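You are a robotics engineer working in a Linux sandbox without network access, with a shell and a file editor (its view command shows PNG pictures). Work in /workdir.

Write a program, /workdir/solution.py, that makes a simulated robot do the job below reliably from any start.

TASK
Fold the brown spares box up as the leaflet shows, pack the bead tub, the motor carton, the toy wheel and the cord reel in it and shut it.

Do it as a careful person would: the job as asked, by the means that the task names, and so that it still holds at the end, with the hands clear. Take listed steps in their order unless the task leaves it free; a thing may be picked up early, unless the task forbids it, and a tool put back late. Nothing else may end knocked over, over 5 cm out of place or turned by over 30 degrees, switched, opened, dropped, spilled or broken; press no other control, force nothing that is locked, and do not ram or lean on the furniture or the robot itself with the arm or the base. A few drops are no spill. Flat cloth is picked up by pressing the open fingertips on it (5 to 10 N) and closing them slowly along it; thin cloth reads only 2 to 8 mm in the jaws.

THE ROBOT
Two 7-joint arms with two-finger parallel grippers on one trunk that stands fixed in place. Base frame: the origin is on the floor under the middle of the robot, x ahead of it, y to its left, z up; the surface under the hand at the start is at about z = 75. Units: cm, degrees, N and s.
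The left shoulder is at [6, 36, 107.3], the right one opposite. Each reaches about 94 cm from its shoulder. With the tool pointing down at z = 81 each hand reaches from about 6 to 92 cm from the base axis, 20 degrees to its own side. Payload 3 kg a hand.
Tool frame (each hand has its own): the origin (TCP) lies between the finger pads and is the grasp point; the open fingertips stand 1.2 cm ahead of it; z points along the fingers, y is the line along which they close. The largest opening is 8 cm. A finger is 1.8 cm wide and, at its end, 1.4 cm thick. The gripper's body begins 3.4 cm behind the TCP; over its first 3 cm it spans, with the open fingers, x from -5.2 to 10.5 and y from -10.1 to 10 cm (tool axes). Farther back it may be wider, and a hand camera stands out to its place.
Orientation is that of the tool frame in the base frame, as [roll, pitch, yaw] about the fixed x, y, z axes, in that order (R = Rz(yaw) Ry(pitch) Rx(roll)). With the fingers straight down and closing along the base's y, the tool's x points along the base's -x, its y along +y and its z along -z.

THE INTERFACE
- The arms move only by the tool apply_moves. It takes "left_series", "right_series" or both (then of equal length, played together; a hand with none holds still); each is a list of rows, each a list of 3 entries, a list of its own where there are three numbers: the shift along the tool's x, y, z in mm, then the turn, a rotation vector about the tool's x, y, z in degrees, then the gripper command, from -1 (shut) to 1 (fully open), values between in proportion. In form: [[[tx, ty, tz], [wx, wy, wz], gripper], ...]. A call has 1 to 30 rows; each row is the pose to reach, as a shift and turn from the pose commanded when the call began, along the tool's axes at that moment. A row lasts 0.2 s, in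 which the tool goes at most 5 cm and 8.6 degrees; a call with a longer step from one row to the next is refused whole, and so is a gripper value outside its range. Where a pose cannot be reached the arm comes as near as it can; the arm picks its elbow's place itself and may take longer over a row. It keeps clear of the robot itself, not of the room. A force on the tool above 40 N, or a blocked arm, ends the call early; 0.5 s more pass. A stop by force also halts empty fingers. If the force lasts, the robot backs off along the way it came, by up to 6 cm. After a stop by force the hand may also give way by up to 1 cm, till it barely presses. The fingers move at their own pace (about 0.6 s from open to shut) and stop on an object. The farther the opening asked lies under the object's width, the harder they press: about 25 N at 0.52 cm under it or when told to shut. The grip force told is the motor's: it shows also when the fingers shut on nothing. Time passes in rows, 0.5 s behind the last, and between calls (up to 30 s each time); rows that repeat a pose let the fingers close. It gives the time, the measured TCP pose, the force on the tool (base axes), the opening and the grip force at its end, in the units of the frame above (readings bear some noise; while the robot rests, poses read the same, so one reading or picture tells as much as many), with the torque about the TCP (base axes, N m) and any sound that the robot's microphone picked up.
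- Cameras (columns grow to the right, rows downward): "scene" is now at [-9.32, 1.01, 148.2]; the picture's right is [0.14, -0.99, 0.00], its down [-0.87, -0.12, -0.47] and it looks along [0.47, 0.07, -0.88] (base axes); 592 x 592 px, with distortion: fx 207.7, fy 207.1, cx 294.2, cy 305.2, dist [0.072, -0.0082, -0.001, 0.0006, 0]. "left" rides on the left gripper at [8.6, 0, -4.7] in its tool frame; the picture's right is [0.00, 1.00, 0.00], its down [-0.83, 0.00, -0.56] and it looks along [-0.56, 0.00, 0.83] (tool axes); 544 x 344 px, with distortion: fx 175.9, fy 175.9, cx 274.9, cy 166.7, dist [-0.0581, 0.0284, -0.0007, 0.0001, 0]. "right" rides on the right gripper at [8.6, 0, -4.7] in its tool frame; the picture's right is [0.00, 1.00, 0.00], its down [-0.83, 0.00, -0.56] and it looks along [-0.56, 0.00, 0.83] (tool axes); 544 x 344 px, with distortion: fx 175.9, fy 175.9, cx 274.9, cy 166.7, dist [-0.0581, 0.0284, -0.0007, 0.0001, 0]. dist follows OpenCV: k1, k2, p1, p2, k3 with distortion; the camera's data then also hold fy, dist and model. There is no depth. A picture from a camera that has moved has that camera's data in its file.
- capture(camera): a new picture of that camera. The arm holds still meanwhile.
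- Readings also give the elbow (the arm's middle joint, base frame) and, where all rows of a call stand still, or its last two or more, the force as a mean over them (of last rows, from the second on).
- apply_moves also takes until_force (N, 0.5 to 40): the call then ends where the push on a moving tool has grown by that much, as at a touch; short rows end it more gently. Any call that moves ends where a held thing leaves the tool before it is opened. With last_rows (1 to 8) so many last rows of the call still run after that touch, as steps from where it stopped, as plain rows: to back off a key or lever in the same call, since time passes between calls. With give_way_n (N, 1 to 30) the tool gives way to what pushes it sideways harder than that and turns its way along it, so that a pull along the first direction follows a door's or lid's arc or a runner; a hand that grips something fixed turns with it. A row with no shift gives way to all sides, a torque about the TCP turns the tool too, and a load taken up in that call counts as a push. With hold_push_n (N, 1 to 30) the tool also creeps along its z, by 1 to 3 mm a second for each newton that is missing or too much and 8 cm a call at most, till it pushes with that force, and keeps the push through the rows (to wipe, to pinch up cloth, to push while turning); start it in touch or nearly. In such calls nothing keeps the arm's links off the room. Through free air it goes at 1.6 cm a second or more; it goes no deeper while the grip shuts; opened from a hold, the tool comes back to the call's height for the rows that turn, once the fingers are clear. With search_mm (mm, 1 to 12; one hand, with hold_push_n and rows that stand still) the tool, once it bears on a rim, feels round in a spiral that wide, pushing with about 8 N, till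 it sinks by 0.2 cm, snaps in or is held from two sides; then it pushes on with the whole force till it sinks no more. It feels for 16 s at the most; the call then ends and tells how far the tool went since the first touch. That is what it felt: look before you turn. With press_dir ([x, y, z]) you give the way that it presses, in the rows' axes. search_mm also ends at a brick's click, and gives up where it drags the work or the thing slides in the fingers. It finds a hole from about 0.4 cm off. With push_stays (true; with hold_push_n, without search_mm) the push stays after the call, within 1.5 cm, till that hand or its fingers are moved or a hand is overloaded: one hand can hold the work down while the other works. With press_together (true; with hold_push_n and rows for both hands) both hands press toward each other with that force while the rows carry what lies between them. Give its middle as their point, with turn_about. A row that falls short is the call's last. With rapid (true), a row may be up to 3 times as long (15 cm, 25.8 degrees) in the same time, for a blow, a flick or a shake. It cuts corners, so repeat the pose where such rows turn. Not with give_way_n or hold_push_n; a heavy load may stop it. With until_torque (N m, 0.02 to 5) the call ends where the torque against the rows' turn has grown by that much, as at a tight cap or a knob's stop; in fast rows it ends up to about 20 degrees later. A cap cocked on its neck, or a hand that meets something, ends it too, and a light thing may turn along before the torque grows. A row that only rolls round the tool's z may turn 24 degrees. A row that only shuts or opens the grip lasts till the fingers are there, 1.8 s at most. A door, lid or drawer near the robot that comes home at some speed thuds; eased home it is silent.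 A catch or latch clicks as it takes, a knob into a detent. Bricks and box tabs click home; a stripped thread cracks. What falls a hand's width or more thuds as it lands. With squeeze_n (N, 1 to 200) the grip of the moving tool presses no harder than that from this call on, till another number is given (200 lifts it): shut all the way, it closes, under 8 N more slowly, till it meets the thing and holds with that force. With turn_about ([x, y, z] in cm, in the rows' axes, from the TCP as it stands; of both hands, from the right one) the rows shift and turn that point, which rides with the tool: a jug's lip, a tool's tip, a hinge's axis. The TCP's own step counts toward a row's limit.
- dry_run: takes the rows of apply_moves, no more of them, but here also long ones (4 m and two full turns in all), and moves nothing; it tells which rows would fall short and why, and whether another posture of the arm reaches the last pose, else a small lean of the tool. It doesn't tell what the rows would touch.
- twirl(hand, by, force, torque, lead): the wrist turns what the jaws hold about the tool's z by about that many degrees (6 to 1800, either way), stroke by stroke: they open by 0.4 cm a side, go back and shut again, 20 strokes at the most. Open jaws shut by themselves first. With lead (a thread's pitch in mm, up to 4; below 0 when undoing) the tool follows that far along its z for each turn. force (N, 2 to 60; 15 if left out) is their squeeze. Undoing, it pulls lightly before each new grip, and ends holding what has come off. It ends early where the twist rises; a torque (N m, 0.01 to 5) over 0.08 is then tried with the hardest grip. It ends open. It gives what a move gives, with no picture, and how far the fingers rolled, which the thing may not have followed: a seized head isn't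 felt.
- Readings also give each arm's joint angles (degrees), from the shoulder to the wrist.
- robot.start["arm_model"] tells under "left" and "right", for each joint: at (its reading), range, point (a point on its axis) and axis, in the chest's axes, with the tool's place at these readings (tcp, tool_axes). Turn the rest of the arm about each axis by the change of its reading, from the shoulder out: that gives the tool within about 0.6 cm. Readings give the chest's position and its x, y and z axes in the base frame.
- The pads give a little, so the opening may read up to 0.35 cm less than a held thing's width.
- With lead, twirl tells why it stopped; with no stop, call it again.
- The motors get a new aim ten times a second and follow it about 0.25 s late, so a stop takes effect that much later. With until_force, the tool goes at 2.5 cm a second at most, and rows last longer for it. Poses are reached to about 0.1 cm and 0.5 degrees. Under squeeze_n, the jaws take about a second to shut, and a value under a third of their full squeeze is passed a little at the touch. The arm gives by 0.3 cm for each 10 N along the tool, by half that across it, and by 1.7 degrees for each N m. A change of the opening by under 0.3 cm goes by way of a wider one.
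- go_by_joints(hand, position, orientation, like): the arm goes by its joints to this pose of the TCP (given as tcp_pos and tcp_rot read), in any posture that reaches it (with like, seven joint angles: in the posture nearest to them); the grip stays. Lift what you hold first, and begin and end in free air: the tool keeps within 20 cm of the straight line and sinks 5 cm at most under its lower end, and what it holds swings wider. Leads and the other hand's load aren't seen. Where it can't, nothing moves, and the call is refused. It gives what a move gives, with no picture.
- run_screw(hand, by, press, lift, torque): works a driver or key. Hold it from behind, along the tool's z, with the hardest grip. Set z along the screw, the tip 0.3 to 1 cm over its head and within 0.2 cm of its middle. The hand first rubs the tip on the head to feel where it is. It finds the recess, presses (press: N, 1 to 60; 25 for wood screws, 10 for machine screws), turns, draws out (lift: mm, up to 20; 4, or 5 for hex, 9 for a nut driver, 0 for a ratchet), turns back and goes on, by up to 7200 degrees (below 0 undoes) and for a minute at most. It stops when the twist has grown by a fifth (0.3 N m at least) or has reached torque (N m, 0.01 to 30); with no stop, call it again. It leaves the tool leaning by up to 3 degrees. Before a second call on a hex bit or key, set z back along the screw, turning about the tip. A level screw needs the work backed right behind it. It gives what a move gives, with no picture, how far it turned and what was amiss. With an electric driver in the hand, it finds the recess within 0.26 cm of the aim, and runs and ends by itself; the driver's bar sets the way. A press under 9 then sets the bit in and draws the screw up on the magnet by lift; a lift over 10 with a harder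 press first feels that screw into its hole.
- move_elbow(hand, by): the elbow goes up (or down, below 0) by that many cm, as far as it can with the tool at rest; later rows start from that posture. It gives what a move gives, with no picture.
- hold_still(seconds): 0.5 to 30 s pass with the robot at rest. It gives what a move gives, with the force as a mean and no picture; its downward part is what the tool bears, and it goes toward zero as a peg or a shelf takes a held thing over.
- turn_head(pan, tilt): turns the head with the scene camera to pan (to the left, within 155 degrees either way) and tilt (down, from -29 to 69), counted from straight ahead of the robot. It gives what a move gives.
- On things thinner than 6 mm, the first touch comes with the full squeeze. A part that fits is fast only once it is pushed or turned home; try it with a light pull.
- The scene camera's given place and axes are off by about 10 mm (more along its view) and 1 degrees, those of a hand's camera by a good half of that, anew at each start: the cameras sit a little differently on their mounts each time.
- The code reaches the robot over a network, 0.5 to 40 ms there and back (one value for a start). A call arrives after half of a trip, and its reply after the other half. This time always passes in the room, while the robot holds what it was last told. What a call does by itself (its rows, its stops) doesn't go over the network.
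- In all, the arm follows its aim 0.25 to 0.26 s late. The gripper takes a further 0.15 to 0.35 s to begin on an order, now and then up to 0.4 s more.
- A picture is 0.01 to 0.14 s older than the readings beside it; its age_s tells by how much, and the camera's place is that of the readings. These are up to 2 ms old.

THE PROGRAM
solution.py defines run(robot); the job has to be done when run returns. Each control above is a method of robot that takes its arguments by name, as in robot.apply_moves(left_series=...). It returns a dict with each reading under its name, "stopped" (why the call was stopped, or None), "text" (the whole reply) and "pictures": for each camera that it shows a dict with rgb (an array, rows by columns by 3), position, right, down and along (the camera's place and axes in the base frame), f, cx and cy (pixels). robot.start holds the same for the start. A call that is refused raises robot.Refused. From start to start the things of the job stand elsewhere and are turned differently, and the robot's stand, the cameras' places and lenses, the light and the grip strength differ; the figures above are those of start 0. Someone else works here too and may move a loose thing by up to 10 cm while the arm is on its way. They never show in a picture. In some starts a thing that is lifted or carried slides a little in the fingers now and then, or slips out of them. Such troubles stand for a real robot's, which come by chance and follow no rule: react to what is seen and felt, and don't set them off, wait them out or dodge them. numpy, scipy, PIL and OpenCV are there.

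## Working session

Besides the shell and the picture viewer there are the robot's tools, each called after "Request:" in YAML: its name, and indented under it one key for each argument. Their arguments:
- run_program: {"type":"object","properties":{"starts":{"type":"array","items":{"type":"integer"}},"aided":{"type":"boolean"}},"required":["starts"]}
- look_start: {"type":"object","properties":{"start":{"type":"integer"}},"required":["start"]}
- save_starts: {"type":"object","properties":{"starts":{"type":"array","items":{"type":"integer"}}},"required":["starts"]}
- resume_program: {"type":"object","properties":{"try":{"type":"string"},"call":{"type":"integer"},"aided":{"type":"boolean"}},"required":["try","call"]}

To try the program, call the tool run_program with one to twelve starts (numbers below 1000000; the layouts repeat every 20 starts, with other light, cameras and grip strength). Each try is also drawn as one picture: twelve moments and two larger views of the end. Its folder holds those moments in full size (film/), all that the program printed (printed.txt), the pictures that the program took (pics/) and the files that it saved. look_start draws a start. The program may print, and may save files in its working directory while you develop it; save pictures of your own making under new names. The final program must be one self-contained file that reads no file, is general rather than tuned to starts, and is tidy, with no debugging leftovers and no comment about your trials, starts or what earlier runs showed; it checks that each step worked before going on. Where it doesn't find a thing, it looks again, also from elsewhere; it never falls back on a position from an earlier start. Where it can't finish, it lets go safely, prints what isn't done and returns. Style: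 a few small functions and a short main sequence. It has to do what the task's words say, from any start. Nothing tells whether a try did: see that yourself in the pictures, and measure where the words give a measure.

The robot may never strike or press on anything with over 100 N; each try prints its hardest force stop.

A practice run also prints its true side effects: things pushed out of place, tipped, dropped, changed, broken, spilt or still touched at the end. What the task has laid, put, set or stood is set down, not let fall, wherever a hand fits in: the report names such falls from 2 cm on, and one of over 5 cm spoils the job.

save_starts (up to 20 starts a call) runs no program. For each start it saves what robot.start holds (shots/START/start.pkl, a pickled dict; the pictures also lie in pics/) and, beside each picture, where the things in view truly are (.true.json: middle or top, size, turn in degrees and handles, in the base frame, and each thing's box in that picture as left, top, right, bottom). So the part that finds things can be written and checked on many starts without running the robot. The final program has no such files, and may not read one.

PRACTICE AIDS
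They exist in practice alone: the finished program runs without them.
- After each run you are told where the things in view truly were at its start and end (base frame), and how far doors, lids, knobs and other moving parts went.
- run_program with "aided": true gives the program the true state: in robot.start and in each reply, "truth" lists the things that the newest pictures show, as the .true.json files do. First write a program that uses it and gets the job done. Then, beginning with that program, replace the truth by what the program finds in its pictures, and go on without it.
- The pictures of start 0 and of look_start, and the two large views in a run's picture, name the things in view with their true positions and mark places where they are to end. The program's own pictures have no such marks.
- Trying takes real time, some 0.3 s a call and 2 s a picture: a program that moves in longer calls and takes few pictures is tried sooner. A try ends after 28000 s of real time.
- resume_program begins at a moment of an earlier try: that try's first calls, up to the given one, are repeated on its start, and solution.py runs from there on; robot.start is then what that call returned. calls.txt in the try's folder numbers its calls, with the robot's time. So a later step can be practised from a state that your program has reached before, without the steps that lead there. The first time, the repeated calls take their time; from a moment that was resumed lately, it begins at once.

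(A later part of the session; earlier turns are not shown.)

```bash
cd /workdir && ls && wc -l src/*.py && cat src/a_head.py src/b_vision.py
```

```text
base.py
build.py
core.py
dbg.py
e1.py
e2.py
e3.py
e4.py
e5.py
e6.py
edge0.py
edges.json
geo.py
k1.py
kin.py
lg.sh
lib.py
m.py
pics
poses.json
rest.py
runs
shots
show.py
solution.py
src
start0
steps.py
steps_old.py
t1.py
t2.py
t3.py
t4.py
t5.py
t6.py
v
  137 src/a_head.py
  161 src/b_vision.py
   42 src/c_things.py
  156 src/d_arms.py
  348 src/e_fold.py
  137 src/f_pack.py
   31 src/g_main.py
 1012 total
"""Fold the spares box as its leaflet shows, pack the four things in it and shut it.

Box frame: origin on the bench under the middle of the floor, v toward the lid, u across
(toward the robot while the lid points sideways). Units are cm and degrees.
"""
import re

import cv2
import numpy as np
from scipy.optimize import least_squares
from scipy.spatial.transform import Rotation

U, V, UP = np.eye(3)
HANDS = {'left': 1, 'right': -1}
BENCH = 75.0
CARD = 0.3


class Stuck(Exception):
    """A step did not work."""


def vec(*values):
    return np.array(values if len(values) > 1 else values[0], float)


def sin(degrees):
    return np.sin(np.radians(degrees))


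def cos(degrees):
    return np.cos(np.radians(degrees))


def rot(axis, degrees):
    cross = np.cross(np.eye(3), axis)
    return np.eye(3) + sin(degrees) * cross + (1 - cos(degrees)) * cross @ cross


def frame(z, x):
    """Tool axes with the fingers along z and the camera toward x."""
    y = np.cross(z, x) / np.linalg.norm(np.cross(z, x))
    return np.column_stack([np.cross(y, z), y, z])


def span(first, last, step=6):
    return np.linspace(first, last, int(abs(last - first) / step) + 2)


def expect(condition, trouble):
    if not condition:
        raise Stuck(trouble)


# ---------------------------------------------------------------- the box

def both_halves(*corners):
    return [(-u, v) for u, v in corners[::-1]] + list(corners)


def die_cut():
    """name: (parent, point on the crease, direction away from it, outline), in the flat."""
    panels = {
        'floor': (None, None, None, both_halves((8.65, -8.15), (8.65, 8.17))),
        'front': ('floor', (0, -8.15), -V, both_halves((8.5, -8.15), (8.5, -13.45))),
        'top': ('front', (0, -13.45), -V, both_halves((8.35, -13.45), (8.35, -14.12))),
        'inner': ('top', (0, -14.12), -V, both_halves((8.35, -14.12), (8.05, -19.25))),
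        'back': ('floor', (0, 8.17), V, both_halves((8.5, 8.17), (8.5, 13.47))),
        'lid': ('back', (0, 13.47), V, both_halves((8.2, 13.47), (8.2, 28.78))),
        'flap': ('lid', (0, 28.78), V, both_halves((7.7, 28.78), (6.5, 33.15)))}
    for s in (1, -1):
        side = [(8.65, -7.82), (13.95, -7.82), (13.95, 7.82), (8.65, 7.82)]
        ear = [(8.8, 7.82), (13.75, 7.82), (13.75, 11.9), (12.8, 13.8), (8.8, 13.8)]
        wing = [(8.2, 13.9), (9.9, 14.9), (11.3, 16.5), (12.6, 18.9), (12.6, 26.3), (8.2, 28)]
        panels['side', s] = ('floor', (8.65 * s, 0), s * U, [(u * s, v) for u, v in side])
        panels['wing', s] = ('lid', (8.2 * s, 0), s * U, [(u * s, v) for u, v in wing])
        for e in (1, -1):
            panels['ear', s, e] = (('side', s), (0, 7.82 * e), e * V,
                                   [(u * s, v * e) for u, v in ear])
    return panels


PANELS = die_cut()


def kind(name):
    return name if isinstance(name, str) else name[0]


class Box:
    """Place and crease angles of the box; side is 1 with the lid to the robot's right."""

    def __init__(self, x, y, yaw, side, folds=None):
        self.x, self.y, self.yaw, self.side = x, y, yaw, side
        self.folds = {name: 0.0 for name in PANELS} | (folds or {})
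        self.origin = vec(x, y, BENCH)
        self.axes = rot(UP, yaw) @ np.diag([-1.0, -side, 1.0])
        self.front_hand, self.lid_hand = list(HANDS)[::side]

    def at(self, x, y, yaw):
        return Box(x, y, yaw, self.side, self.folds)

    def toward(self, goal, share):
        here, there = vec(self.x, self.y, self.yaw), vec(goal.x, goal.y, goal.yaw)
        return self.at(*here + share * (there - here))

    def folded(self, folds):
        return Box(self.x, self.y, self.yaw, self.side, self.folds | folds)

    def point(self, *uvz):
        return self.origin + vec(*uvz) @ self.axes.T

    def local(self, point):
        return (point - self.origin) @ self.axes

    def tool(self, point, z, x, opening=None):
        """Waypoint for a hand from its place and axes in the box frame."""
        return self.point(point), frame(self.axes @ z, self.axes @ x), opening

    def panel_frames(self):
        """For each panel the turn and shift that take flat points to the base frame."""
        frames = {}
        for name, (parent, crease, away, _) in PANELS.items():
            if parent is None:
                frames[name] = self.axes, self.origin
                continue
            axes, shift = frames[parent]
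            pivot, turn = vec(*crease, CARD / 2), rot(np.cross(away, UP), self.folds[name])
            frames[name] = axes @ turn, shift + axes @ (pivot - turn @ pivot)
        return frames

    def place(self, flat_points):
        """Base-frame positions of {panel: points in the flat}, in one array."""
        frames = self.panel_frames()
        return np.vstack([points @ frames[name][0].T + frames[name][1]
                          for name, points in flat_points.items()])


# ---------------------------------------------------------------- seeing

class View:
    """A hand camera's picture, with its colours relative to the bench."""

    def __init__(self, picture, hand, bench_tint=None):
        self.hand, self.picture = hand, picture
        self.rgb = picture['rgb'].astype(np.float32)
        self.mount = np.zeros(6)
        logs = np.log(cv2.GaussianBlur(self.rgb, (0, 0), 0.8) + 4)
        tint = logs[..., :1] - logs[..., 1:]
        if bench_tint is None:
            grid = np.mgrid[48:72:1, 0:45:1, 0:1].reshape(3, -1).T * (1, HANDS[hand], 1)
            pixels = self.project(grid + BENCH * UP)
            light = sample(logs, pixels).sum(-1)
            bench_tint = np.median(sample(tint, pixels)[light > np.percentile(light, 70)], axis=0)
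        self.bench_tint = bench_tint
        self.red_green, self.red_blue = np.moveaxis(tint - bench_tint, -1, 0)
        self.brown = (np.clip((self.red_blue - 0.1) / 0.12, 0, 1) * (self.red_blue < 0.7)
                      * np.clip((self.red_green - 0.02) / 0.04, 0, 1))

    def project(self, points, mount=None):
        """Pixels of base-frame points; mount is the camera's shift and turn on its bracket."""
        p, mount = self.picture, self.mount if mount is None else mount
        local = (points - p['position']) @ vec(p['right'], p['down'], p['along']).T - mount[:3]
        local = local @ Rotation.from_rotvec(mount[3:], degrees=True).as_matrix()
        x, y = np.moveaxis(np.clip(local[..., :2] / np.maximum(local[..., 2:], 1), -2, 2), -1, 0)
        k1, k2, p1, p2, k3 = p['dist']
        r = x * x + y * y
        gain = 1 + r * (k1 + r * (k2 + r * k3))
        return np.stack([p['cx'] + p['f'] * (x * gain + 2 * p1 * x * y + p2 * (r + 2 * x * x)),
                         p['cy'] + p['fy'] * (y * gain + p1 * (r + 2 * y * y) + 2 * p2 * x * y)], -1)

    def shows(self, pixels, margin=0):
        size = vec(self.brown.shape[::-1])
        return np.all((pixels > margin) & (pixels < size - 1 - margin), axis=-1)


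def sample(image, pixels):
    rows = pixels.astype(np.float32).reshape(len(pixels), -1, 2)
    values = cv2.remap(image, rows, None, cv2.INTER_LINEAR)
    return values.reshape(pixels.shape[:-1] + image.shape[2:])


def rim_points(outline, step=0.8):
    """Points along a panel's edges on both faces, each followed by one a little farther on."""
    corners = np.column_stack([outline, np.zeros(len(outline))])
    pairs = []
    for a, b in zip(corners, np.roll(corners, -1, axis=0)):
        count = int(np.linalg.norm(b - a) / step) + 1
        pairs += [[a + (b - a) * (i + k) / count + z * UP for k in (0.5, 0.6)]
                  for z in (0, CARD) for i in range(count)]
    return np.reshape(pairs, (-1, 3))


def face_points(outline, step=1.5):
    grid = np.mgrid[-13.5:14:step, -19:34:step].reshape(2, -1).T
    inside = [cv2.pointPolygonTest(np.float32(outline), tuple(p), False) > 0 for p in grid]
    return np.column_stack([grid, np.full(len(grid), CARD / 2)])[inside]


RIMS = {name: rim_points(panel[3]) for name, panel in PANELS.items()}
FACES = {name: face_points(panel[3]) for name, panel in PANELS.items()}


def silhouette(view, box, zoom=3):
    """Mask of the modelled box in a view, enlarged by zoom."""
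    mask = np.zeros(np.multiply(view.brown.shape, zoom), np.uint8)
    for name, (axes, shift) in box.panel_frames().items():
        corners = np.pad(PANELS[name][3], ((0, 0), (0, 1)))
        points = np.vstack([corners, corners + CARD * UP, RIMS[name]]) @ axes.T + shift
        hull = cv2.convexHull(np.round(view.project(points) * zoom).astype(np.int32))
        cv2.fillConvexPoly(mask, hull, 1)
    return mask


def contour(view, box):
    """Indices, pixels and outward normals of the rim points that lie on the silhouette."""
    pixels, onward = view.project(box.place(RIMS)).reshape(-1, 2, 2).transpose(1, 0, 2)
    along = onward - pixels
    normals = along[:, ::-1] * (1, -1) / (np.linalg.norm(along, axis=1, keepdims=True) + 1e-9)
    mask = silhouette(view, box).astype(np.float32)
    covered = lambda *steps: np.mean([sample(mask, 3 * (pixels + k * normals)) for k in steps], 0)
    normals[covered(1, 3) > covered(-1, -3)] *= -1
    free = (covered(0.6, 2, 4) < 0.1) & (covered(-1, -3) > 0.9) & view.shows(pixels, 6)
    return np.flatnonzero(free), pixels[free], normals[free]


def card_edges(view, box, reach):
    """Where the card really ends near the modelled contour: indices, pixels, normals, share."""
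    index, pixels, normals = contour(view, box)
    if not len(index):
        return index, pixels, normals
    ray = lambda start, steps: start[:, None] + normals[:, None] * steps[:, None]
    steps = np.arange(-reach - 3.0, reach + 4)
    brown = sample(view.brown, ray(pixels, steps))
    drop = cv2.filter2D(brown, -1, np.float32([[1, 1, 1, 0, -1, -1, -1]]) / 3)[:, 3:-3]
    best = np.argmax(drop - 0.01 * abs(steps[3:-3]), axis=1)
    pixels = pixels + normals * steps[3 + best, None]
    colours = sample(view.rgb, ray(pixels, np.arange(-3, 3.1, 0.5)))
    inside, outside = colours[:, :2].mean(1, keepdims=True), colours[:, -2:].mean(1, keepdims=True)
    contrast = np.sum((inside - outside) ** 2, -1) + 1
    card = np.clip(np.sum((colours - outside) * (inside - outside), -1) / contrast, 0, 1)
    pixels = pixels + normals * (card.sum(1, keepdims=True) / 2 - 3.25)
    good = (drop.max(1) > 0.5) & view.shows(pixels, 4) & (outside.sum((1, 2)) > inside.sum((1, 2)))
    return index[good], pixels[good], normals[good]


def search(views, box, reach, step, turns):
    """The place near the box's supposed one at which it covers most brown."""
    shifts = np.mgrid[-reach:reach + 0.1:step, -reach:reach + 0.1:step, 0:1].reshape(3, -1).T
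    scores = []
    for turn in turns:
        points = box.at(box.x, box.y, box.yaw + turn).place(FACES)[::3] + shifts[:, None]
        brown = np.max([sample(view.brown, view.project(points)) for view in views], axis=0)
        scores.append(brown.mean(1) - 0.004 * np.linalg.norm(shifts, axis=1) / step)
    turn, shift = np.unravel_index(np.argmax(scores), np.shape(scores))
    return box.at(*(box.origin + shifts[shift])[:2], box.yaw + turns[turn])


def fit(views, box, loose=None, calibrate=False):
    """Fit the box's place, its loose creases {name: doubt} and, if asked, the camera mounts.

    Returns the box and the share of its contour that agrees with the pictures.
    """
    loose = loose or {}
    start = vec([box.x, box.y, box.yaw] + [box.folds[name] for name in loose] + [0] * 12 * calibrate)
    doubt = vec([3, 3, 10] + list(loose.values()) + [0.5] * 12 * calibrate)

    def unpack(values):
        mounts = dict(zip(HANDS, values[-12:].reshape(2, 6))) if calibrate else {}
        return box.at(*values[:3]).folded(dict(zip(loose, values[3:]))), mounts

    def misfit(values):
        trial, mounts = unpack(values)
        rims = trial.place(RIMS)[::2]
        return np.concatenate([
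            np.sum((view.project(rims[index], mounts.get(view.hand)) - pixels) * normals, 1)
            for view, (index, pixels, normals) in zip(views, edges)])

    values = start
    for reach in (14, 10, 6, 4, 3):
        edges = [card_edges(view, unpack(values)[0], reach) for view in views]
        soften = lambda e: np.sign(e) * np.sqrt(np.log1p((e * 4 / reach) ** 2)) * reach / 4
        values = least_squares(lambda v: np.append(soften(misfit(v)), (v - start) / doubt),
                               values, x_scale=doubt, max_nfev=6).x
        for view in views:
            view.mount = unpack(values)[1].get(view.hand, view.mount)
    found = unpack(values)[0]
    expected = sum(len(contour(view, found)[0]) for view in views)
    return found, np.sum(abs(misfit(values)) < 1.5) / max(expected, 50)


def find_blank(views):
    """The flat blank, anywhere on the bench before the robot."""
    rough = search(views, Box(56, 0, 0, 1), 27, 3, np.arange(-90, 270, 10))
    box = search(views, rough, 3, 1, np.arange(-8, 9, 4))
    side = 1 if box.yaw < 90 else -1
    return Box(box.x, box.y, box.yaw - 90 * (1 - side), side)
```

```bash
cd /workdir && cat src/c_things.py src/d_arms.py
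```

```text
# name: tint of its top (red over green, red over blue), that patch's sides, height, width in the jaws
THINGS = {
    'bead tub': ((0.18, -0.7), (4.6, 4.6), 2.6, 4.6),
    'motor carton': ((-0.48, -1.0), (4.0, 5.6), 2.6, 4.0),
    'toy wheel': ((0.16, 1.1), (2.5, 2.6), 2.0, 5.4),
    'cord reel': ((0.96, 1.0), (3.8, 3.8), 2.6, 3.8)}


def spot(views, name, base=0.0, step=0.15):
    """A thing's (x, y, direction of its long side) by the colour of its top, or None."""
    tint, sides, height, _ = THINGS[name]
    grid = np.mgrid[15:95:step, -80:80:step, 0:1][..., 0].transpose(1, 2, 0)
    found = []
    for view in views:
        pixels = view.project(grid + (BENCH + base + height) * UP)
        share = (view.red_green * tint[0] + view.red_blue * tint[1]) / np.dot(tint, tint)
        stray = abs(view.red_green * tint[1] - view.red_blue * tint[0]) / np.dot(tint, tint)
        mask = (sample(share, pixels) > 0.55) & (sample(stray, pixels) < 0.25)
        for blob in cv2.findContours(np.uint8(mask), cv2.RETR_EXTERNAL, cv2.CHAIN_APPROX_NONE)[0]:
            corners = cv2.boxPoints(cv2.minAreaRect(blob))[:, ::-1] * step + grid[0, 0, :2]
            short, long = sorted(np.diff(corners[:3], axis=0), key=np.linalg.norm)
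            misfit = abs(np.log((np.linalg.norm([short, long], axis=1) + step) / sides)).sum()
            if misfit < 0.8 and view.shows(pixels[blob[:, 0, 1], blob[:, 0, 0]], 3).all():
                found.append((misfit, *corners.mean(0), np.degrees(np.arctan2(*long[::-1]))))
    return vec(min(found)[1:]) if found else None


def bench_edge(views):
    """The x of the bench's front edge, along which runs a pale yellow strip."""
    grid = np.mgrid[15:55:0.1, -50:50:0.5, 0:1][..., 0].transpose(1, 2, 0) + BENCH * UP
    yellow = []
    for view in views:
        pixels = view.project(grid)
        hidden = (sample(view.brown, pixels) > 0.3) | ~view.shows(pixels, 3)
        yellow.append(np.ma.array(sample(view.red_blue - 2.5 * view.red_green, pixels), mask=hidden))
    profile = np.ma.median(np.ma.hstack(yellow), axis=1).filled(0)
    strip = np.minimum(*[np.correlate(profile, np.repeat(weights, [8, 24, 8]))
                         for weights in ([-1 / 8, 1 / 24, 0], [0, 1 / 24, -1 / 8])])
    expect(strip.max() > 0.025, 'the edge of the bench was not found')
    return grid[np.argmax(strip) + 8, 0, 0]


# ---------------------------------------------------------------- moving

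class Arms:
    """Both hands. A waypoint is (point, tool axes, opening); None keeps what was there."""

    def __init__(self, robot):
        self.robot, self.readings = robot, dict(robot.start)
        self.aim = {hand: (*self.pose(hand), self.width(hand)) for hand in HANDS}
        self.tints, self.mounts = {}, {hand: np.zeros(6) for hand in HANDS}
        self.heard = ''

    def pose(self, hand):
        turn = Rotation.from_euler('xyz', self.readings[hand + '_tcp_rot'], degrees=True)
        return vec(self.readings[hand + '_tcp_pos']), turn.as_matrix()

    def width(self, hand):
        return min(self.readings[hand + '_width'], 8)

    def force(self, hand):
        return vec(self.readings[hand + '_ft_force'])

    def note(self, reply):
        self.readings.update(reply)
        self.heard += reply['text'].partition('heard:')[2].partition('\n')[0]
        if 'commanded pose is now' in reply['text']:
            self.aim = {hand: (*self.pose(hand), self.aim[hand][2]) for hand in HANDS}
        return reply['stopped']

    def rows(self, paths, speed, turn):
        """The paths cut into steps of 0.2 s, each a waypoint for every hand that moves."""
        rows = [{hand: self.aim[hand] for hand in paths}]
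        for goals in zip(*paths.values()):
            legs = {}
            for hand, goal in zip(paths, goals):
                start = rows[-1][hand]
                point, axes, opening = (a if b is None else b for a, b in zip(start, goal))
                swing = Rotation.from_matrix(start[1].T @ axes).as_rotvec(degrees=True)
                legs[hand] = start, point - start[0], swing, opening
            seconds = max(max(np.linalg.norm(shift) / speed, np.linalg.norm(swing) / turn)
                          for _, shift, swing, _ in legs.values())
            for k in np.linspace(0, 1, int(seconds / 0.2) + 2)[1:]:
                rows.append({hand: (start[0] + k * shift, start[1] @ Rotation.from_rotvec(
                    k * swing, degrees=True).as_matrix(), opening)
                    for hand, (start, shift, swing, opening) in legs.items()})
        return rows[1:]

    def relative(self, hand, waypoint):
        (origin, axes, _), (point, new_axes, opening) = self.aim[hand], waypoint
        swing = Rotation.from_matrix(axes.T @ new_axes).as_rotvec(degrees=True)
        return [((point - origin) @ axes * 10).tolist(), swing.tolist(), float(opening / 4 - 1)]

    def move(self, paths, speed=20, turn=42, load=False, exact=True, **options):
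        """Follow {hand: waypoints}. True if a touch, or the loss of a load, ended it early."""
        rows = self.rows(paths, speed, turn)
        while rows:
            batch = rows[:30]
            series = {f'{hand}_series': [self.relative(hand, row[hand]) for row in batch]
                      for hand in paths}
            self.aim.update(batch[-1])
            stopped = self.note(self.robot.apply_moves(**series, **options))
            if stopped and 'left the tool' in stopped and not load:
                row = int(re.search(r'row (\d+)', stopped)[1])
                return self.move({hand: [r[hand] for r in rows[min(row, len(rows) - 1):]]
                                  for hand in paths}, speed, turn, load, exact, **options)
            if stopped:
                expect('limit' not in stopped and 'blocked' not in stopped, 'a hand met something')
                return True
            for hand in paths:
                self.check_arrival(hand, exact)
            rows = rows[30:]
        return False

    def check_arrival(self, hand, exact):
        (point, axes), (aim_point, aim_axes, opening) = self.pose(hand), self.aim[hand]
        short = np.linalg.norm(point - aim_point) - 0.04 * np.linalg.norm(self.force(hand))
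        if short > 0.8 or np.degrees(Rotation.from_matrix(axes.T @ aim_axes).magnitude()) > 7:
            self.aim[hand] = point, axes, opening
            expect(not exact, f'the {hand} arm did not reach its pose')

    def go(self, hand, *path, **options):
        return self.move({hand: path}, **options)

    def shift(self, hand, by, **options):
        return self.go(hand, (self.aim[hand][0] + by, None, None), **options)

    def grip(self, hand, opening, **options):
        self.go(hand, (None, None, opening), **options)

    def wait(self, seconds):
        self.note(self.robot.hold_still(seconds=seconds))

    def station(self, places, opening=8):
        """Take {hand: (point, camera direction)} fingers down, in the arms' natural posture."""
        self.move({hand: [(point, None, opening)] for hand, (point, _) in places.items()},
                  speed=24, exact=False)
        for hand, (point, camera) in places.items():
            axes = frame(-UP, camera)
            self.note(self.robot.go_by_joints(
                hand=hand, position=point.tolist(), like=[0, 0, 0, 130, 0, 50, 0],
                orientation=Rotation.from_matrix(axes).as_euler('xyz', degrees=True).tolist()))
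            self.aim[hand] = point, axes, opening

    def rise(self, height, hands=HANDS):
        """Straight up to at least that height over the bench."""
        points = {hand: self.aim[hand][0] for hand in hands}
        self.move({hand: [(np.maximum(point, (-np.inf, -np.inf, BENCH + height)), None, None)]
                   for hand, point in points.items()}, exact=False)

    def look(self, hands=HANDS):
        views = []
        for hand in hands:
            picture = self.robot.capture(camera=hand)['pictures'][hand]
            views.append(View(picture, hand, self.tints.get(hand)))
            views[-1].mount, self.tints[hand] = self.mounts[hand], views[-1].bench_tint
        return views


def overlook(arms, middle, height=26, apart=18):
    """A picture from each hand, the two side by side over that point."""
    arms.rise(height - 4)
    arms.station({hand: (vec(middle[0], middle[1] + s * apart, BENCH + height), -U)
                  for hand, s in HANDS.items()})
    return arms.look()


def survey(arms):
    """Find the blank and the bench's edge, and learn how the hand cameras sit."""
    for x in (38, 46, 32):
        views = overlook(arms, (x, 0), 37, 22)
        box = find_blank(views)
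        middle = box.point(0, 6, 0)
        views += overlook(arms, middle - 3 * U)
        arms.move({hand: [(middle + (-5, 17 * s, 19), frame(-UP, rot(UP, -85 * s) @ -U), None)]
                   for hand, s in HANDS.items()})
        views += arms.look()
        box, share = fit(views, box, calibrate=True)
        if share > 0.55:
            arms.mounts = {view.hand: view.mount for view in views}
            return box, bench_edge(views[-2:])
    raise Stuck('the flat box was not found')


def locate(arms, box, **loose):
    """Look at the box and return it with its present place and crease angles."""
    loose = {name: 12 if kind(name) in loose else 3 for name in PANELS if name != 'floor'}
    for height in (26, 34, 30):
        views = overlook(arms, box.point(0, 6, 0) - 2 * U, height)
        found, share = fit(views, box, loose)
        if share < 0.6:
            rough = search(views, box, 12, 1, np.arange(-30, 31, 5))
            found, share = max((found, share), fit(views, rough, loose), key=lambda f: f[1])
        if share > 0.4:
            return found
    raise Stuck('the box was not found again')
```

```bash
cd /workdir && cat src/e_fold.py src/f_pack.py src/g_main.py
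```

```text
# ---------------------------------------------------------------- folding

def fingertips(box, point, out, lean, camera, opening=None):
    """Fingers side by side across `out`, the hand leaning that way, their lowest edge at point."""
    z, face = -out * sin(lean) - UP * cos(lean), -out * cos(lean) + UP * sin(lean)
    return box.tool(vec(point) - 1.2 * z + 0.9 * np.sign(lean) * face, z, camera * out, opening)


def levering(box, crease, out, length, angle, lean, overlap=1.3):
    """The fingers' flank under the free edge of a panel that stands at that angle."""
    z, face = -out * sin(lean) - UP * cos(lean), -out * cos(lean) + UP * sin(lean)
    along, normal = out * cos(angle) + UP * sin(angle), -out * sin(angle) + UP * cos(angle)
    tips = vec(crease) + (UP - normal) * CARD / 2
    if angle <= 90 - lean:
        tips += length * along + overlap * z - 0.9 * face
    else:
        reach = length - overlap + np.interp(angle, (90, 140), (0, 0.18))
        tips += reach * along - 0.9 * face * np.sign(face @ normal)
    return box.tool(tips - 1.2 * z, z, -out)


def rolled(box, point, out, roll, opening, offset):
    """Fingers closing along `out` and rolled toward it; point lies offset from their tips' middle."""
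    z, across = out * sin(roll) - UP * cos(roll), out * cos(roll) + UP * sin(roll)
    return box.tool(vec(point) - 1.2 * z - offset * across, z, U, opening)


def moved(waypoint, by):
    return waypoint[0] + by, *waypoint[1:]


def hold_down(arms, hand, waypoint, newtons):
    arms.go(hand, moved(waypoint, 5 * UP), moved(waypoint, 0.6 * UP), speed=15)
    arms.go(hand, moved(waypoint, -0.03 * newtons * UP), speed=3)
    expect(arms.force(hand)[2] > 4, 'the card is not under the holding hand')


def expect_card(arms, hand, what):
    expect(0.12 < arms.width(hand) < 1.5, f'the {what} is not between the fingers')


def lay_at_edge(arms, box, goal):
    """Slide the blank between both hands till one side juts out over the bench's edge."""
    for _ in range(4):
        near, far = list(HANDS)[::1 if box.yaw < 0 else -1]

        def cage(place, z, gap):
            return {hand: [place.tool((s * (14.87 + gap), 4, z + 1.2), -UP, U, 8)]
                    for hand, s in ((near, 1), (far, -1))}

        arms.move(cage(box, 14, 1.5))
        arms.move(cage(box, 1, 1.5))
        arms.move(cage(box, 0.15, 1.2), speed=2)
        arms.move(cage(box, 0.15, -0.06), speed=2)
        for k in span(0, 1, 0.15)[1:]:
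            arms.move(cage(box.toward(goal, k), 0.15, -0.06), speed=6, turn=20)
        arms.move(cage(goal, 0.15, 1))
        box = locate(arms, goal)
        if abs(box.x - goal.x) < 0.6 and abs(box.y - goal.y) < 3 and abs(box.yaw) < 3:
            return box
    raise Stuck('the flat box could not be slid to the edge')


def raise_near_side(arms, box):
    """Tilt the blank to start the far side's crease, then fold the near side up."""
    holder, folder = box.front_hand, box.lid_hand
    side = lambda angle: levering(box, (8.65, 2, 0), U, 5.32, angle, 32)
    tilt = lambda angle: levering(box, (-8.65, 2, 0), U, 22.62, angle, 32)
    arms.move({holder: [fingertips(box, (-14, 2, 12), -V, 0, 1), fingertips(box, (-11.5, 0, 8), -U, 10, 1)],
               folder: [fingertips(box, (17, 2, 12), V, 0, 1), fingertips(box, (17, 2, 6), U, 32, -1)]})
    arms.go(folder, moved(side(-2), 2 * box.axes @ U), side(-2), speed=8)
    hold_down(arms, holder, fingertips(box, (-11.5, 0, CARD), -U, 10, 1), 22)
    arms.go(folder, *map(tilt, span(0, 44, 3)), speed=12)
    arms.go(folder, *map(tilt, span(42, 0, 3)), side(-2), speed=15)
    arms.shift(holder, 4 * UP, speed=6)
    hold_down(arms, holder, fingertips(box, (-7, 0, CARD), -U, 10, 1), 22)
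    arms.go(folder, *map(side, span(0, 90)), speed=8)
    arms.go(folder, *map(side, span(90, 153, 2)), speed=3)
    arms.wait(15)
    arms.go(folder, *map(side, span(153, 70)), speed=10)
    return box.folded({('side', 1): 86, ('side', -1): 13, ('ear', 1, 1): -10, ('ear', 1, -1): -10})


def raise_far_side(arms, box):
    """Fold the far side up against a hand behind the near one, then push the box onto the bench."""
    folder, stop = box.front_hand, box.lid_hand
    side = lambda angle: levering(box, (-8.65, 0, 0), -U, 5.32, angle, 10,
                                  np.interp(angle, (12, 25), (0.7, 1.3)))
    behind = lambda u, z: fingertips(box, (u, 3, z), U, 21, 1)
    ready = moved(side(12), -box.axes @ U)
    arms.move({stop: [behind(14, 10), behind(14, CARD), behind(10.6, 0.12)],
               folder: [moved(ready, 10 * UP), moved(ready, 1.5 * UP), ready]}, speed=12)
    arms.go(folder, *map(side, span(12, 130)), speed=8)
    arms.go(folder, *map(side, span(132, 150, 2)))
    arms.wait(15)
    arms.go(folder, *map(side, span(150, 70)), speed=10)
    arms.shift(folder, box.axes @ (-1, -4, 12))
    arms.go(stop, behind(3.6, CARD), speed=6)
    arms.shift(stop, 3 * box.axes @ U)
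    return box.at(*box.point(-6.8, 0, 0)[:2], box.yaw).folded({('side', -1): 85})


def fold_ears(arms, box, end):
    """Swing both ears at one end inward."""
    folder, holder = (box.front_hand, box.lid_hand)[::-end]
    rest = lambda z: fingertips(box, (0, 20 if end < 0 else -17, z), -end * V, 0, 1, 8)
    arms.move({folder: [fingertips(box, (0, 14 * end, 14), end * V, 0, 1)], holder: [rest(8)]})
    hold_down(arms, holder, rest(CARD), 14)
    for s in (-end, end):
        def ear(angle, z=4.3, aside=0, opening=None):
            along = end * V * cos(angle) - s * U * sin(angle)
            return box.tool(vec(s * (8.65 + aside), end * 7.82, z) + 4.6 * along, -UP, along, opening)

        arms.go(folder, ear(0, 10, 1, 4.5), ear(0, 4.3, 1), ear(0), speed=15)
        arms.grip(folder, 0)
        expect_card(arms, folder, 'ear')
        arms.go(folder, *map(ear, span(0, 154, 8)))
        arms.wait(6)
        expect_card(arms, folder, 'ear')
        arms.go(folder, *map(ear, span(154, 88, 8)))
        arms.grip(folder, 3)
        arms.go(folder, ear(88, 10))
    return box.folded({('ear', 1, end): 88, ('ear', -1, end): 88})


def raise_front(arms, box):
    """Lift the box by its near side, get a fingertip under the front panel and stand it up."""
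    folder, holder = box.front_hand, box.lid_hand
    wall = lambda aside, z, opening=None: box.tool((8.65 + aside, 2, z), -UP, V, opening)
    front = lambda angle: levering(box, (1, -8.15, 0), -V, 11.05, angle, 38)
    low = lambda v, z=CARD: fingertips(box, (1, v, z), -V, 38, -1, 0)
    arms.move({holder: [wall(1, 10, 4.5)], folder: [fingertips(box, (1, -20, 10), U, 0, 1, 0)]})
    arms.move({holder: [wall(0.3, 10), wall(0.3, 2.8), wall(0, 2.8)],
               folder: [low(-24, 6), low(-23), low(-23)]}, speed=15)
    arms.grip(holder, 0)
    expect_card(arms, holder, 'side wall')
    arms.go(holder, wall(0, 9), speed=8)
    arms.go(folder, low(-19.5), speed=6)
    arms.move({folder: [front(14), front(20)], holder: [wall(0, 6), wall(0, 2.6)]}, speed=5)
    arms.go(folder, *map(front, span(20, 90)), speed=10)
    arms.go(folder, *map(front, span(90, 30)), speed=12)
    arms.shift(folder, -4 * box.axes @ V)
    arms.grip(holder, 4.5)
    return box.folded({'front': 40})


def forward(angle):
    """Direction of a front panel that is folded up by that angle in all."""
    return -V * cos(angle) + UP * sin(angle)


def inner_crease(front, top):
    return vec(0, -8.15, CARD / 2) + 5.3 * forward(front) + 0.67 * forward(front + top)


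def crease_inner_wall(arms, box):
    """Pinch the inner wall and bend it over, so that it will roll at its own creases."""
    hand = box.front_hand
    under = lambda angle, reach: rolled(
        box, vec(0, -8.15, CARD / 2) + reach * forward(angle), -V, -25, 3, 1.5)
    pinch = lambda front, top, angle, reach=3.2: box.tool(
        inner_crease(front, top) + reach * forward(angle), -forward(angle), U)
    lid = fingertips(box, (0, 22, CARD), V, 15, 1, 8)
    arms.move({hand: [moved(under(33, 9.3), box.axes @ by) for by in ((0, -3, 6), (0, -1, 0))],
               box.lid_hand: [moved(lid, 10 * UP)] * 2})
    hold_down(arms, box.lid_hand, lid, 15)
    arms.go(hand, under(33, 10), under(45, 9.6), under(55, 9), pinch(65, 0, 65), speed=8)
    arms.grip(hand, 0)
    expect_card(arms, hand, 'inner wall')
    arms.go(hand, *[pinch(np.interp(a, (65, 100), (65, 35)), np.interp(a, (65, 80), (0, 12)), a)
                    for a in span(65, 135, 5)], speed=6, turn=25)
    arms.wait(4)
    arms.go(hand, *[pinch(40, 4, a) for a in span(130, 90, 5)])
    arms.grip(hand, 4.3)
    arms.go(hand, pinch(40, 4, 90, 8))


def roll_front(arms, box):
    """Roll the inner wall over the ears and press it down till its tabs click."""
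    hand, gap = box.front_hand, 4.3

    def tuck(angle):
        front, top = np.interp(angle, (85, 160), (40, 90)), np.interp(angle, (85, 160, 200, 265), (3, 8, 13, 70))
        roll, normal = np.interp(angle, (190, 240), (-20, 0)), forward(angle - 90)
        point = inner_crease(front, top) + 3.5 * forward(angle) + normal * CARD / 2
        if angle < 200:
            point += 0.7 * abs(normal @ forward(roll)) * normal
            return rolled(box, point, -V, roll, gap, -gap / 2 - 0.7)
        opening = min(gap, (point[1] + 8.35) / cos(roll))
        return rolled(box, point, -V, roll, opening, -opening / 2)

    seat = lambda z, roll=0: box.tool((0, -7.82, z), -UP * cos(roll) - V * sin(roll), U, 0)
    crease_inner_wall(arms, box)
    arms.go(hand, *[moved(tuck(85), box.axes @ (0, -2, z)) for z in (5, 0)], speed=15)
    arms.go(hand, *map(tuck, span(85, 265, 4)), speed=5)
    arms.shift(box.lid_hand, 3 * UP)
    arms.heard = ''
    arms.go(hand, *[seat(3)] * 6, speed=2, squeeze_n=9)
    arms.go(hand, *[seat(1.35 - roll / 40, roll) for roll in range(0, 9, 2)], speed=0.7, turn=8)
    arms.go(hand, seat(2.6), speed=3)
    arms.grip(hand, 3, squeeze_n=200)
    expect('click' in arms.heard, 'the tabs did not click')
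    return box.folded({'front': 90, 'top': 80, 'inner': 100})


def front_wall(box, z, opening=None, pitch=0):
    """The grip on the finished front wall, with the tray pitched about that wall's foot."""
    turn = rot(U, pitch)
    return box.tool(vec(0, -8.3, 0) + turn @ (0, 0.48, z), turn @ -UP, U, opening)


def grasp_front_wall(arms, box, z):
    arms.go(box.front_hand, front_wall(box, 11, 3.5), front_wall(box, z), speed=15)
    arms.grip(box.front_hand, 0)
    expect_card(arms, box.front_hand, 'front wall')


def raise_back(arms, box):
    """Tip the tray, get a fingertip under the lid and stand it up with the back wall."""
    holder, folder = box.front_hand, box.lid_hand
    low = lambda v, z=CARD: fingertips(box, (0, v, z), V, 38, -1, 0)
    back = lambda angle: levering(box, (0, 8.17, 0), V, 24.9, angle, 38, 2)
    arms.go(folder, fingertips(box, (0, 28, 10), U, 0, 1, 0), low(36, 8), low(35.5))
    grasp_front_wall(arms, box, 3.4)
    arms.go(holder, front_wall(box, 3.4, pitch=13))
    arms.go(folder, low(31.5), speed=8)
    arms.move({holder: [front_wall(box, 3.4)], folder: [back(8)]}, speed=6)
    arms.go(folder, *map(back, span(8, 108)), speed=14)
    arms.wait(5)
    arms.go(folder, *map(back, span(108, 35)), speed=14)
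    arms.shift(folder, box.axes @ (0, 4, 3))
    arms.go(folder, fingertips(box, (0, 34, 26), U, 0, 1, 6))
    arms.grip(holder, 3)
    return box.folded({'back': 40, 'lid': 7})


def lid_axes(slope):
    """Along the lid and out of its inner face."""
    return V * cos(slope) + UP * sin(slope), -V * sin(slope) + UP * cos(slope)


def fold_flap(arms, box):
    hand = box.lid_hand

    def flap(angle, reach, aside=0, opening=None, slope=35):
        along, inward = lid_axes(slope)
        way = lambda a: along * cos(a) + inward * sin(a)
        crease = vec(0, 8.17, CARD / 2) + 20.55 * along
        return box.tool(crease + reach * way(angle) + aside * way(angle + 90), -way(angle), U, opening)

    grasp_front_wall(arms, box, 3.4)
    arms.go(hand, box.tool((0, 28, 28), -UP, U), flap(45, 5, -3.6, 8, 56), flap(45, 1.3, -3.6, 8, 52))
    arms.go(hand, *[flap(45, 1.3, -3.6, 8, slope) for slope in span(52, 35)], speed=8)
    arms.go(hand, *[flap(45, 1.5, -w / 2, w) for w in span(7.2, 0, 0.5)], *[flap(45, 1.6)] * 4)
    expect_card(arms, hand, 'flap')
    arms.go(hand, *[flap(angle, 1.6) for angle in span(45, 110)])
    arms.go(hand, *[flap(angle, 1.6, slope=38) for angle in span(110, 55)])
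    arms.go(hand, *[flap(55, 1.6, slope=slope) for slope in [*span(38, 70), *span(70, 48)]], speed=14)
    arms.move({hand: [(None, None, 3)], box.front_hand: [(None, None, 3)]})
    arms.go(hand, flap(55, 9, slope=48))
    return box.folded({'back': 41, 'flap': 54})


def turn_box(arms, box, goal):
    """Slide the box round by its front wall."""
    arms.station({box.lid_hand: (vec(goal.x - 4, -30 * box.side, BENCH + 32), -U)})
    grasp_front_wall(arms, box, 4.2)
    arms.go(box.front_hand, *[front_wall(box.toward(goal, k), 4.7) for k in span(0, 1, 0.15)],
            front_wall(goal, 4.2), speed=12, turn=35)
    expect_card(arms, box.front_hand, 'front wall')
    arms.grip(box.front_hand, 3)
    return box.toward(goal, 1)


def wing(box, s, angle, reach, aside=0, opening=None, slope=47):
    """Fingers pointing at a wing's crease from that angle."""
    along, inward = lid_axes(slope)
    way = lambda a: s * U * cos(a) + inward * sin(a)
    crease = vec(s * 8.2, 8.17, CARD / 2) + 15.8 * along
    return box.tool(crease + reach * way(angle) + aside * way(angle + 90), -way(angle), -along, opening)


def fold_wings(arms, box):
    """Swing each wing in while the other hand holds the lid, then press it flat to set the crease."""
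    hands = {1: box.lid_hand, -1: box.front_hand}
    both = lambda path, **options: arms.move({hand: path(s) for s, hand in hands.items()}, **options)
    jaw = lambda s, reach, aside, gap, angle=-2: wing(box, s, angle, reach + 1.2, aside - gap / 2, gap)
    beside = lambda s: {hands[s]: (box.point(s * 24, 10, 26), -U)}
    slope = box.folds['back'] + box.folds['lid'] * 2 / 3 - 2
    arms.station(beside(1) | beside(-1))
    both(lambda s: [wing(box, s, 45, reach, -3.6, 8, slope + 8) for reach in (6, 1.3)])
    both(lambda s: [wing(box, s, 45, 1.3, -3.6, 8, slope)], speed=6)
    both(lambda s: [wing(box, s, 45, 1.5, -w / 2, w, slope) for w in [*span(7.2, 0, 0.5), 0, 0, 0, 0]])
    for s, hand in hands.items():
        expect_card(arms, hand, 'wing')
    both(lambda s: [wing(box, s, 45, 1.6)], speed=6)
    for s, hand in hands.items():
        arms.go(hand, *[wing(box, s, angle, 1.6) for angle in [*span(45, 112), *span(112, 50)]])
    for s, hand in hands.items():
        arms.go(hand, *[jaw(s, 0.4, 1.7, 3.4, 50)] * 4, jaw(s, 7, 1.7, 3.4, 50), speed=12)
        arms.station(beside(s), 4.2)
        arms.go(hand, jaw(s, 9, 1.5, 4.2, 30), jaw(s, 5, 0.5, 4.2))
        arms.go(hand, jaw(s, 2.4, 0.5, 4.2), jaw(s, 1.5, 1.4, 4.2), jaw(s, 0.2, 2.2, 4.2),
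                jaw(s, -1, 2.3, 4.2), jaw(s, -2.5, 2, 3.6), speed=3)
        arms.go(hand, *[(jaw(s, -2.5, 2 - 1.6 * k, 3.6 - 2.8 * k)[0], None, 0)
                        for k in (0, 0, 0.25, 0.5, 0.75, 1, 1, 1)], squeeze_n=20)
        expect(0.42 < arms.width(hand) < 1, 'a wing is not folded flat between the fingers')
    both(lambda s: [(jaw(s, -2.5, 0.4 + 5 * k, 0.8 + 5.7 * k)[0], None, 6.5)
                    for k in (0, 0.3, 0.6, 1, 1, 1)], squeeze_n=200)
    both(lambda s: [jaw(s, 5, 5.4, 6.5)], speed=6)
    both(lambda s: [moved(jaw(s, 9, 5.4, 6.5), 4 * UP)])
    return box.folded({('wing', 1): 98, ('wing', -1): 98})


def shut_lid(arms, box):
    """Tip the lid over with the wings inside, guide the flap behind the front wall, press down."""
    guide, pusher = box.front_hand, box.lid_hand

    def before(v, z):
        along, camera = V * sin(62) - UP * cos(62), V * cos(62) + UP * sin(62)
        return box.tool(vec(0, v, z) - 1.2 * along - 0.9 * camera, along, camera, 4)

    def behind(v, z, roll=45, outer=1):
        return rolled(box, (0, v, z), V, -roll, 8, -4 - 1.4 * outer)

    def on_lid(slope, reach):
        along, outward = lid_axes(180 - slope)
        _, v, z = vec(0, 8.17, 5.45) + reach * along - outward * CARD / 2
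        return behind(v, z, np.clip(slope, 33, 45), slope > 45)

    low = lambda slope: behind(1.7, 5.6 + 6.5 * sin(slope) / cos(slope), 33, 0)
    arms.station({guide: (box.point(0, -18, 25), box.axes @ V), pusher: (box.point(0, 36, 25), box.axes @ U)})
    arms.move({guide: [before(-13, 12), before(-10, 4.5), before(-8.4, 4.5)],
               pusher: [behind(30, 18), behind(28, 9), behind(26, 9)]}, speed=12)
    arms.go(pusher, behind(12, 9), speed=8)
    jammed = arms.go(pusher, behind(9, 9.6), on_lid(70, 4.8), on_lid(60, 5.4), on_lid(52, 5.9), on_lid(46, 6.2),
                     on_lid(44, 5.6), on_lid(38, 6.4), on_lid(33, 7), low(28), low(23), until_force=20)
    expect(not jammed, 'the wings did not go into the box')
    arms.go(guide, before(-12, 4.5), before(-12, 11), speed=8)
    arms.go(guide, before(-8.5, 11), before(-7.2, 10), before(-6.4, 9.1), before(-5.8, 8.6), speed=3)
    arms.move({guide: [before(-6.4, 7.6)], pusher: [low(11)]}, speed=1.5)
    arms.go(guide, before(-12, 8.5), speed=5)
    jammed = arms.go(pusher, low(-1.5), speed=1.5, until_force=20)
    expect(not jammed, 'the flap did not go into the box')
    arms.shift(pusher, box.axes @ (0, 2, 3), speed=6)
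    return box.folded({'back': 89, 'lid': 91, 'flap': 88})


# ---------------------------------------------------------------- packing

# Place on the box's floor and the direction, counted from u, in which the fingers close.
PLACES = {'bead tub': (-3.5, -3.0, -35), 'motor carton': (3.3, -3.3, 0),
          'toy wheel': (2.5, 3.2, 0), 'cord reel': (-3.8, 3.2, 45)}
GRASP = 2.05


def find_things(arms, edge, names):
    things = {}
    for x, apart in ((edge + 4, 24), (edge + 14, 40), (edge - 4, 36)):
        views = overlook(arms, (x, 0), 37, apart)
        seen = {name: spot(views, name) for name in names if name not in things}
        things |= {name: place for name, place in seen.items() if place is not None}
        if len(things) == len(names):
            return things
    raise Stuck('not found: ' + ', '.join(name for name in names if name not in things))


def above(place, z, yaw, opening=None):
    """Fingers down over a place; at yaw 0 they close along y."""
    return vec(*place[:2], BENCH + z), frame(-UP, rot(UP, yaw) @ -U), opening


def distance(point, start, end):
    """From a point to a stretch, on the bench."""
    way = end[:2] - start[:2]
    share = np.clip((point[:2] - start[:2]) @ way / (way @ way + 1e-9), 0, 1)
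    return np.linalg.norm(start[:2] + share * way - point[:2])


def grasp_yaw(name, things):
    """Across the carton's short side; for a round thing, wherever the fingers have room."""
    place = things[name]
    if name == 'motor carton':
        return (place[2] + 90) % 180 - 90

    def room(yaw):
        jaws = 4.5 * vec(-sin(yaw), cos(yaw))
        return min([7] + [distance(things[other], place[:2] - jaws, place[:2] + jaws)
                          for other in things if other != name])

    return max((0, 30, -30, 60, -60, 85), key=room)


def pick_up(arms, name, things):
    """Look from close above and grip the thing. The hand that holds it, or None."""
    hand = 'left' if things[name][1] > 0 else 'right'
    arms.rise(16, [hand])
    arms.go(hand, above(things[name][:2] + (6, 0), 16, 0, 8))
    place = spot(arms.look([hand]), name)
    if place is None:
        return None
    moved_far, things[name] = np.linalg.norm((place - things[name])[:2]) > 3, place
    if moved_far:
        return pick_up(arms, name, things)
    width, yaw = THINGS[name][3], grasp_yaw(name, things)
    arms.go(hand, above(place, 10, yaw, width + 2.2), above(place, 5, yaw))
    if not arms.go(hand, above(place, GRASP, yaw), until_force=4):
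        arms.grip(hand, 0)
        if holds(arms, hand, name):
            return hand
    arms.grip(hand, width + 2.2)
    return None


def holds(arms, hand, name):
    return -0.9 < arms.width(hand) - THINGS[name][3] < 0.4


def set_down(arms, hand, name, path):
    """Carry the thing along the path and lower it till it stands. False if it got away."""
    *way, last = path
    arms.go(hand, *way, moved(last, 0.9 * UP), speed=12, load=True)
    held = holds(arms, hand, name)
    if held:
        arms.go(hand, moved(last, -0.2 * UP), speed=1.5, until_force=2.5)
    arms.grip(hand, THINGS[name][3] + 0.9)
    arms.rise(9, [hand])
    return held


def carrying_height(name, things, goal):
    clear = all(distance(things[other], things[name], goal) > 8.5 for other in things if other != name)
    return GRASP + (1.2 if clear else 3.4)


def transfer(arms, edge, name, things, route):
    """Take a thing where route() leads, looking for it anew whenever it gets away."""
    for _ in range(5):
        hand = pick_up(arms, name, things)
        if hand and set_down(arms, hand, name, route(hand)):
            return
        things |= find_things(arms, edge, [name])
    raise Stuck(f'the {name} could not be carried')


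def clear_bench(arms, edge, box, goal):
    """Move the things aside where they lie in the way of the blank or of the folding hands."""
    def in_the_way(place):
        swept = [box.toward(goal, k).local(vec(*place[:2], BENCH)) for k in span(0, 1, 0.1)]
        return abs(place[1]) < 46 or any(abs(u) < 19 and -24 < v < 38 for u, v, _ in swept)

    def route(hand):
        start, others = things[name], [things[other][:2] for other in things if other != name]
        free = [vec(edge + x, HANDS[hand] * y) for x in range(7, 32, 2) for y in (48, 52, 56)]
        free = [p for p in free if not in_the_way(p) and np.linalg.norm(p - others, axis=1).min() > 9]
        expect(free, f'there is no room to put the {name} aside')
        place = min(free, key=lambda p: np.linalg.norm(p - start[:2]) + abs(p[1]))
        z = carrying_height(name, things, place)
        things[name] = vec(*place, 0)
        return [(vec(*start[:2], BENCH + z), None, None), above(place, z, 0), above(place, GRASP, 0)]

    things = find_things(arms, edge, THINGS)
    for name in sorted(things, key=lambda name: -abs(things[name][1])):
        if in_the_way(things[name]):
            transfer(arms, edge, name, things, route)


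def pack(arms, edge, box):
    def route(hand):
        u, v, angle = PLACES[name]
        place, closing = box.point(u, v, 0), box.axes @ (cos(angle), sin(angle), 0)
        yaw = np.degrees(np.arctan2(closing[1], closing[0])) % 180 - 90
        beside, start = vec(place[0], box.y + 22 * HANDS[hand]), things[name]
        z = carrying_height(name, things, beside)
        return [(vec(*start[:2], BENCH + z), None, None), above(beside, z, yaw),
                above(beside - (0, 5 * HANDS[hand]), GRASP + 6.6, yaw),
                above(place, GRASP + 6.6, yaw), above(place, GRASP + CARD, yaw)]

    things = find_things(arms, edge, THINGS)
    for name in PLACES:
        transfer(arms, edge, name, things, route)
        overlook(arms, box.point(0, 0, 0) - 6 * U, 26, 24)
        del things[name]


# ---------------------------------------------------------------- the job

def job(arms):
    box, edge = survey(arms)
    at_edge = box.at(edge + 10.85, 6 * box.side, 0)
    clear_bench(arms, edge, box, at_edge)
    box = lay_at_edge(arms, locate(arms, box), at_edge)
    box = locate(arms, raise_near_side(arms, box), side=1, ear=1)
    box = locate(arms, raise_far_side(arms, box), side=1, ear=1)
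    box = locate(arms, fold_ears(arms, box, -1), ear=1)
    box = locate(arms, fold_ears(arms, box, 1), ear=1)
    box = locate(arms, raise_front(arms, box), front=1)
    box = locate(arms, roll_front(arms, box))
    box = locate(arms, raise_back(arms, box), back=1, lid=1)
    box = locate(arms, fold_flap(arms, box), back=1, lid=1, flap=1)
    box = locate(arms, turn_box(arms, box, box.at(edge + 10, 0, 90 * box.side)), back=1, lid=1)
    box = locate(arms, fold_wings(arms, box), back=1, lid=1, wing=1)
    pack(arms, edge, box)
    box = locate(arms, box)
    box = locate(arms, turn_box(arms, box, box.at(edge + 15, 0, 0)), back=1, lid=1)
    box = locate(arms, shut_lid(arms, box), back=1, lid=1)


def run(robot):
    arms = Arms(robot)
    try:
        job(arms)
    except (Stuck, robot.Refused) as trouble:
        print('Not done:', trouble)
```

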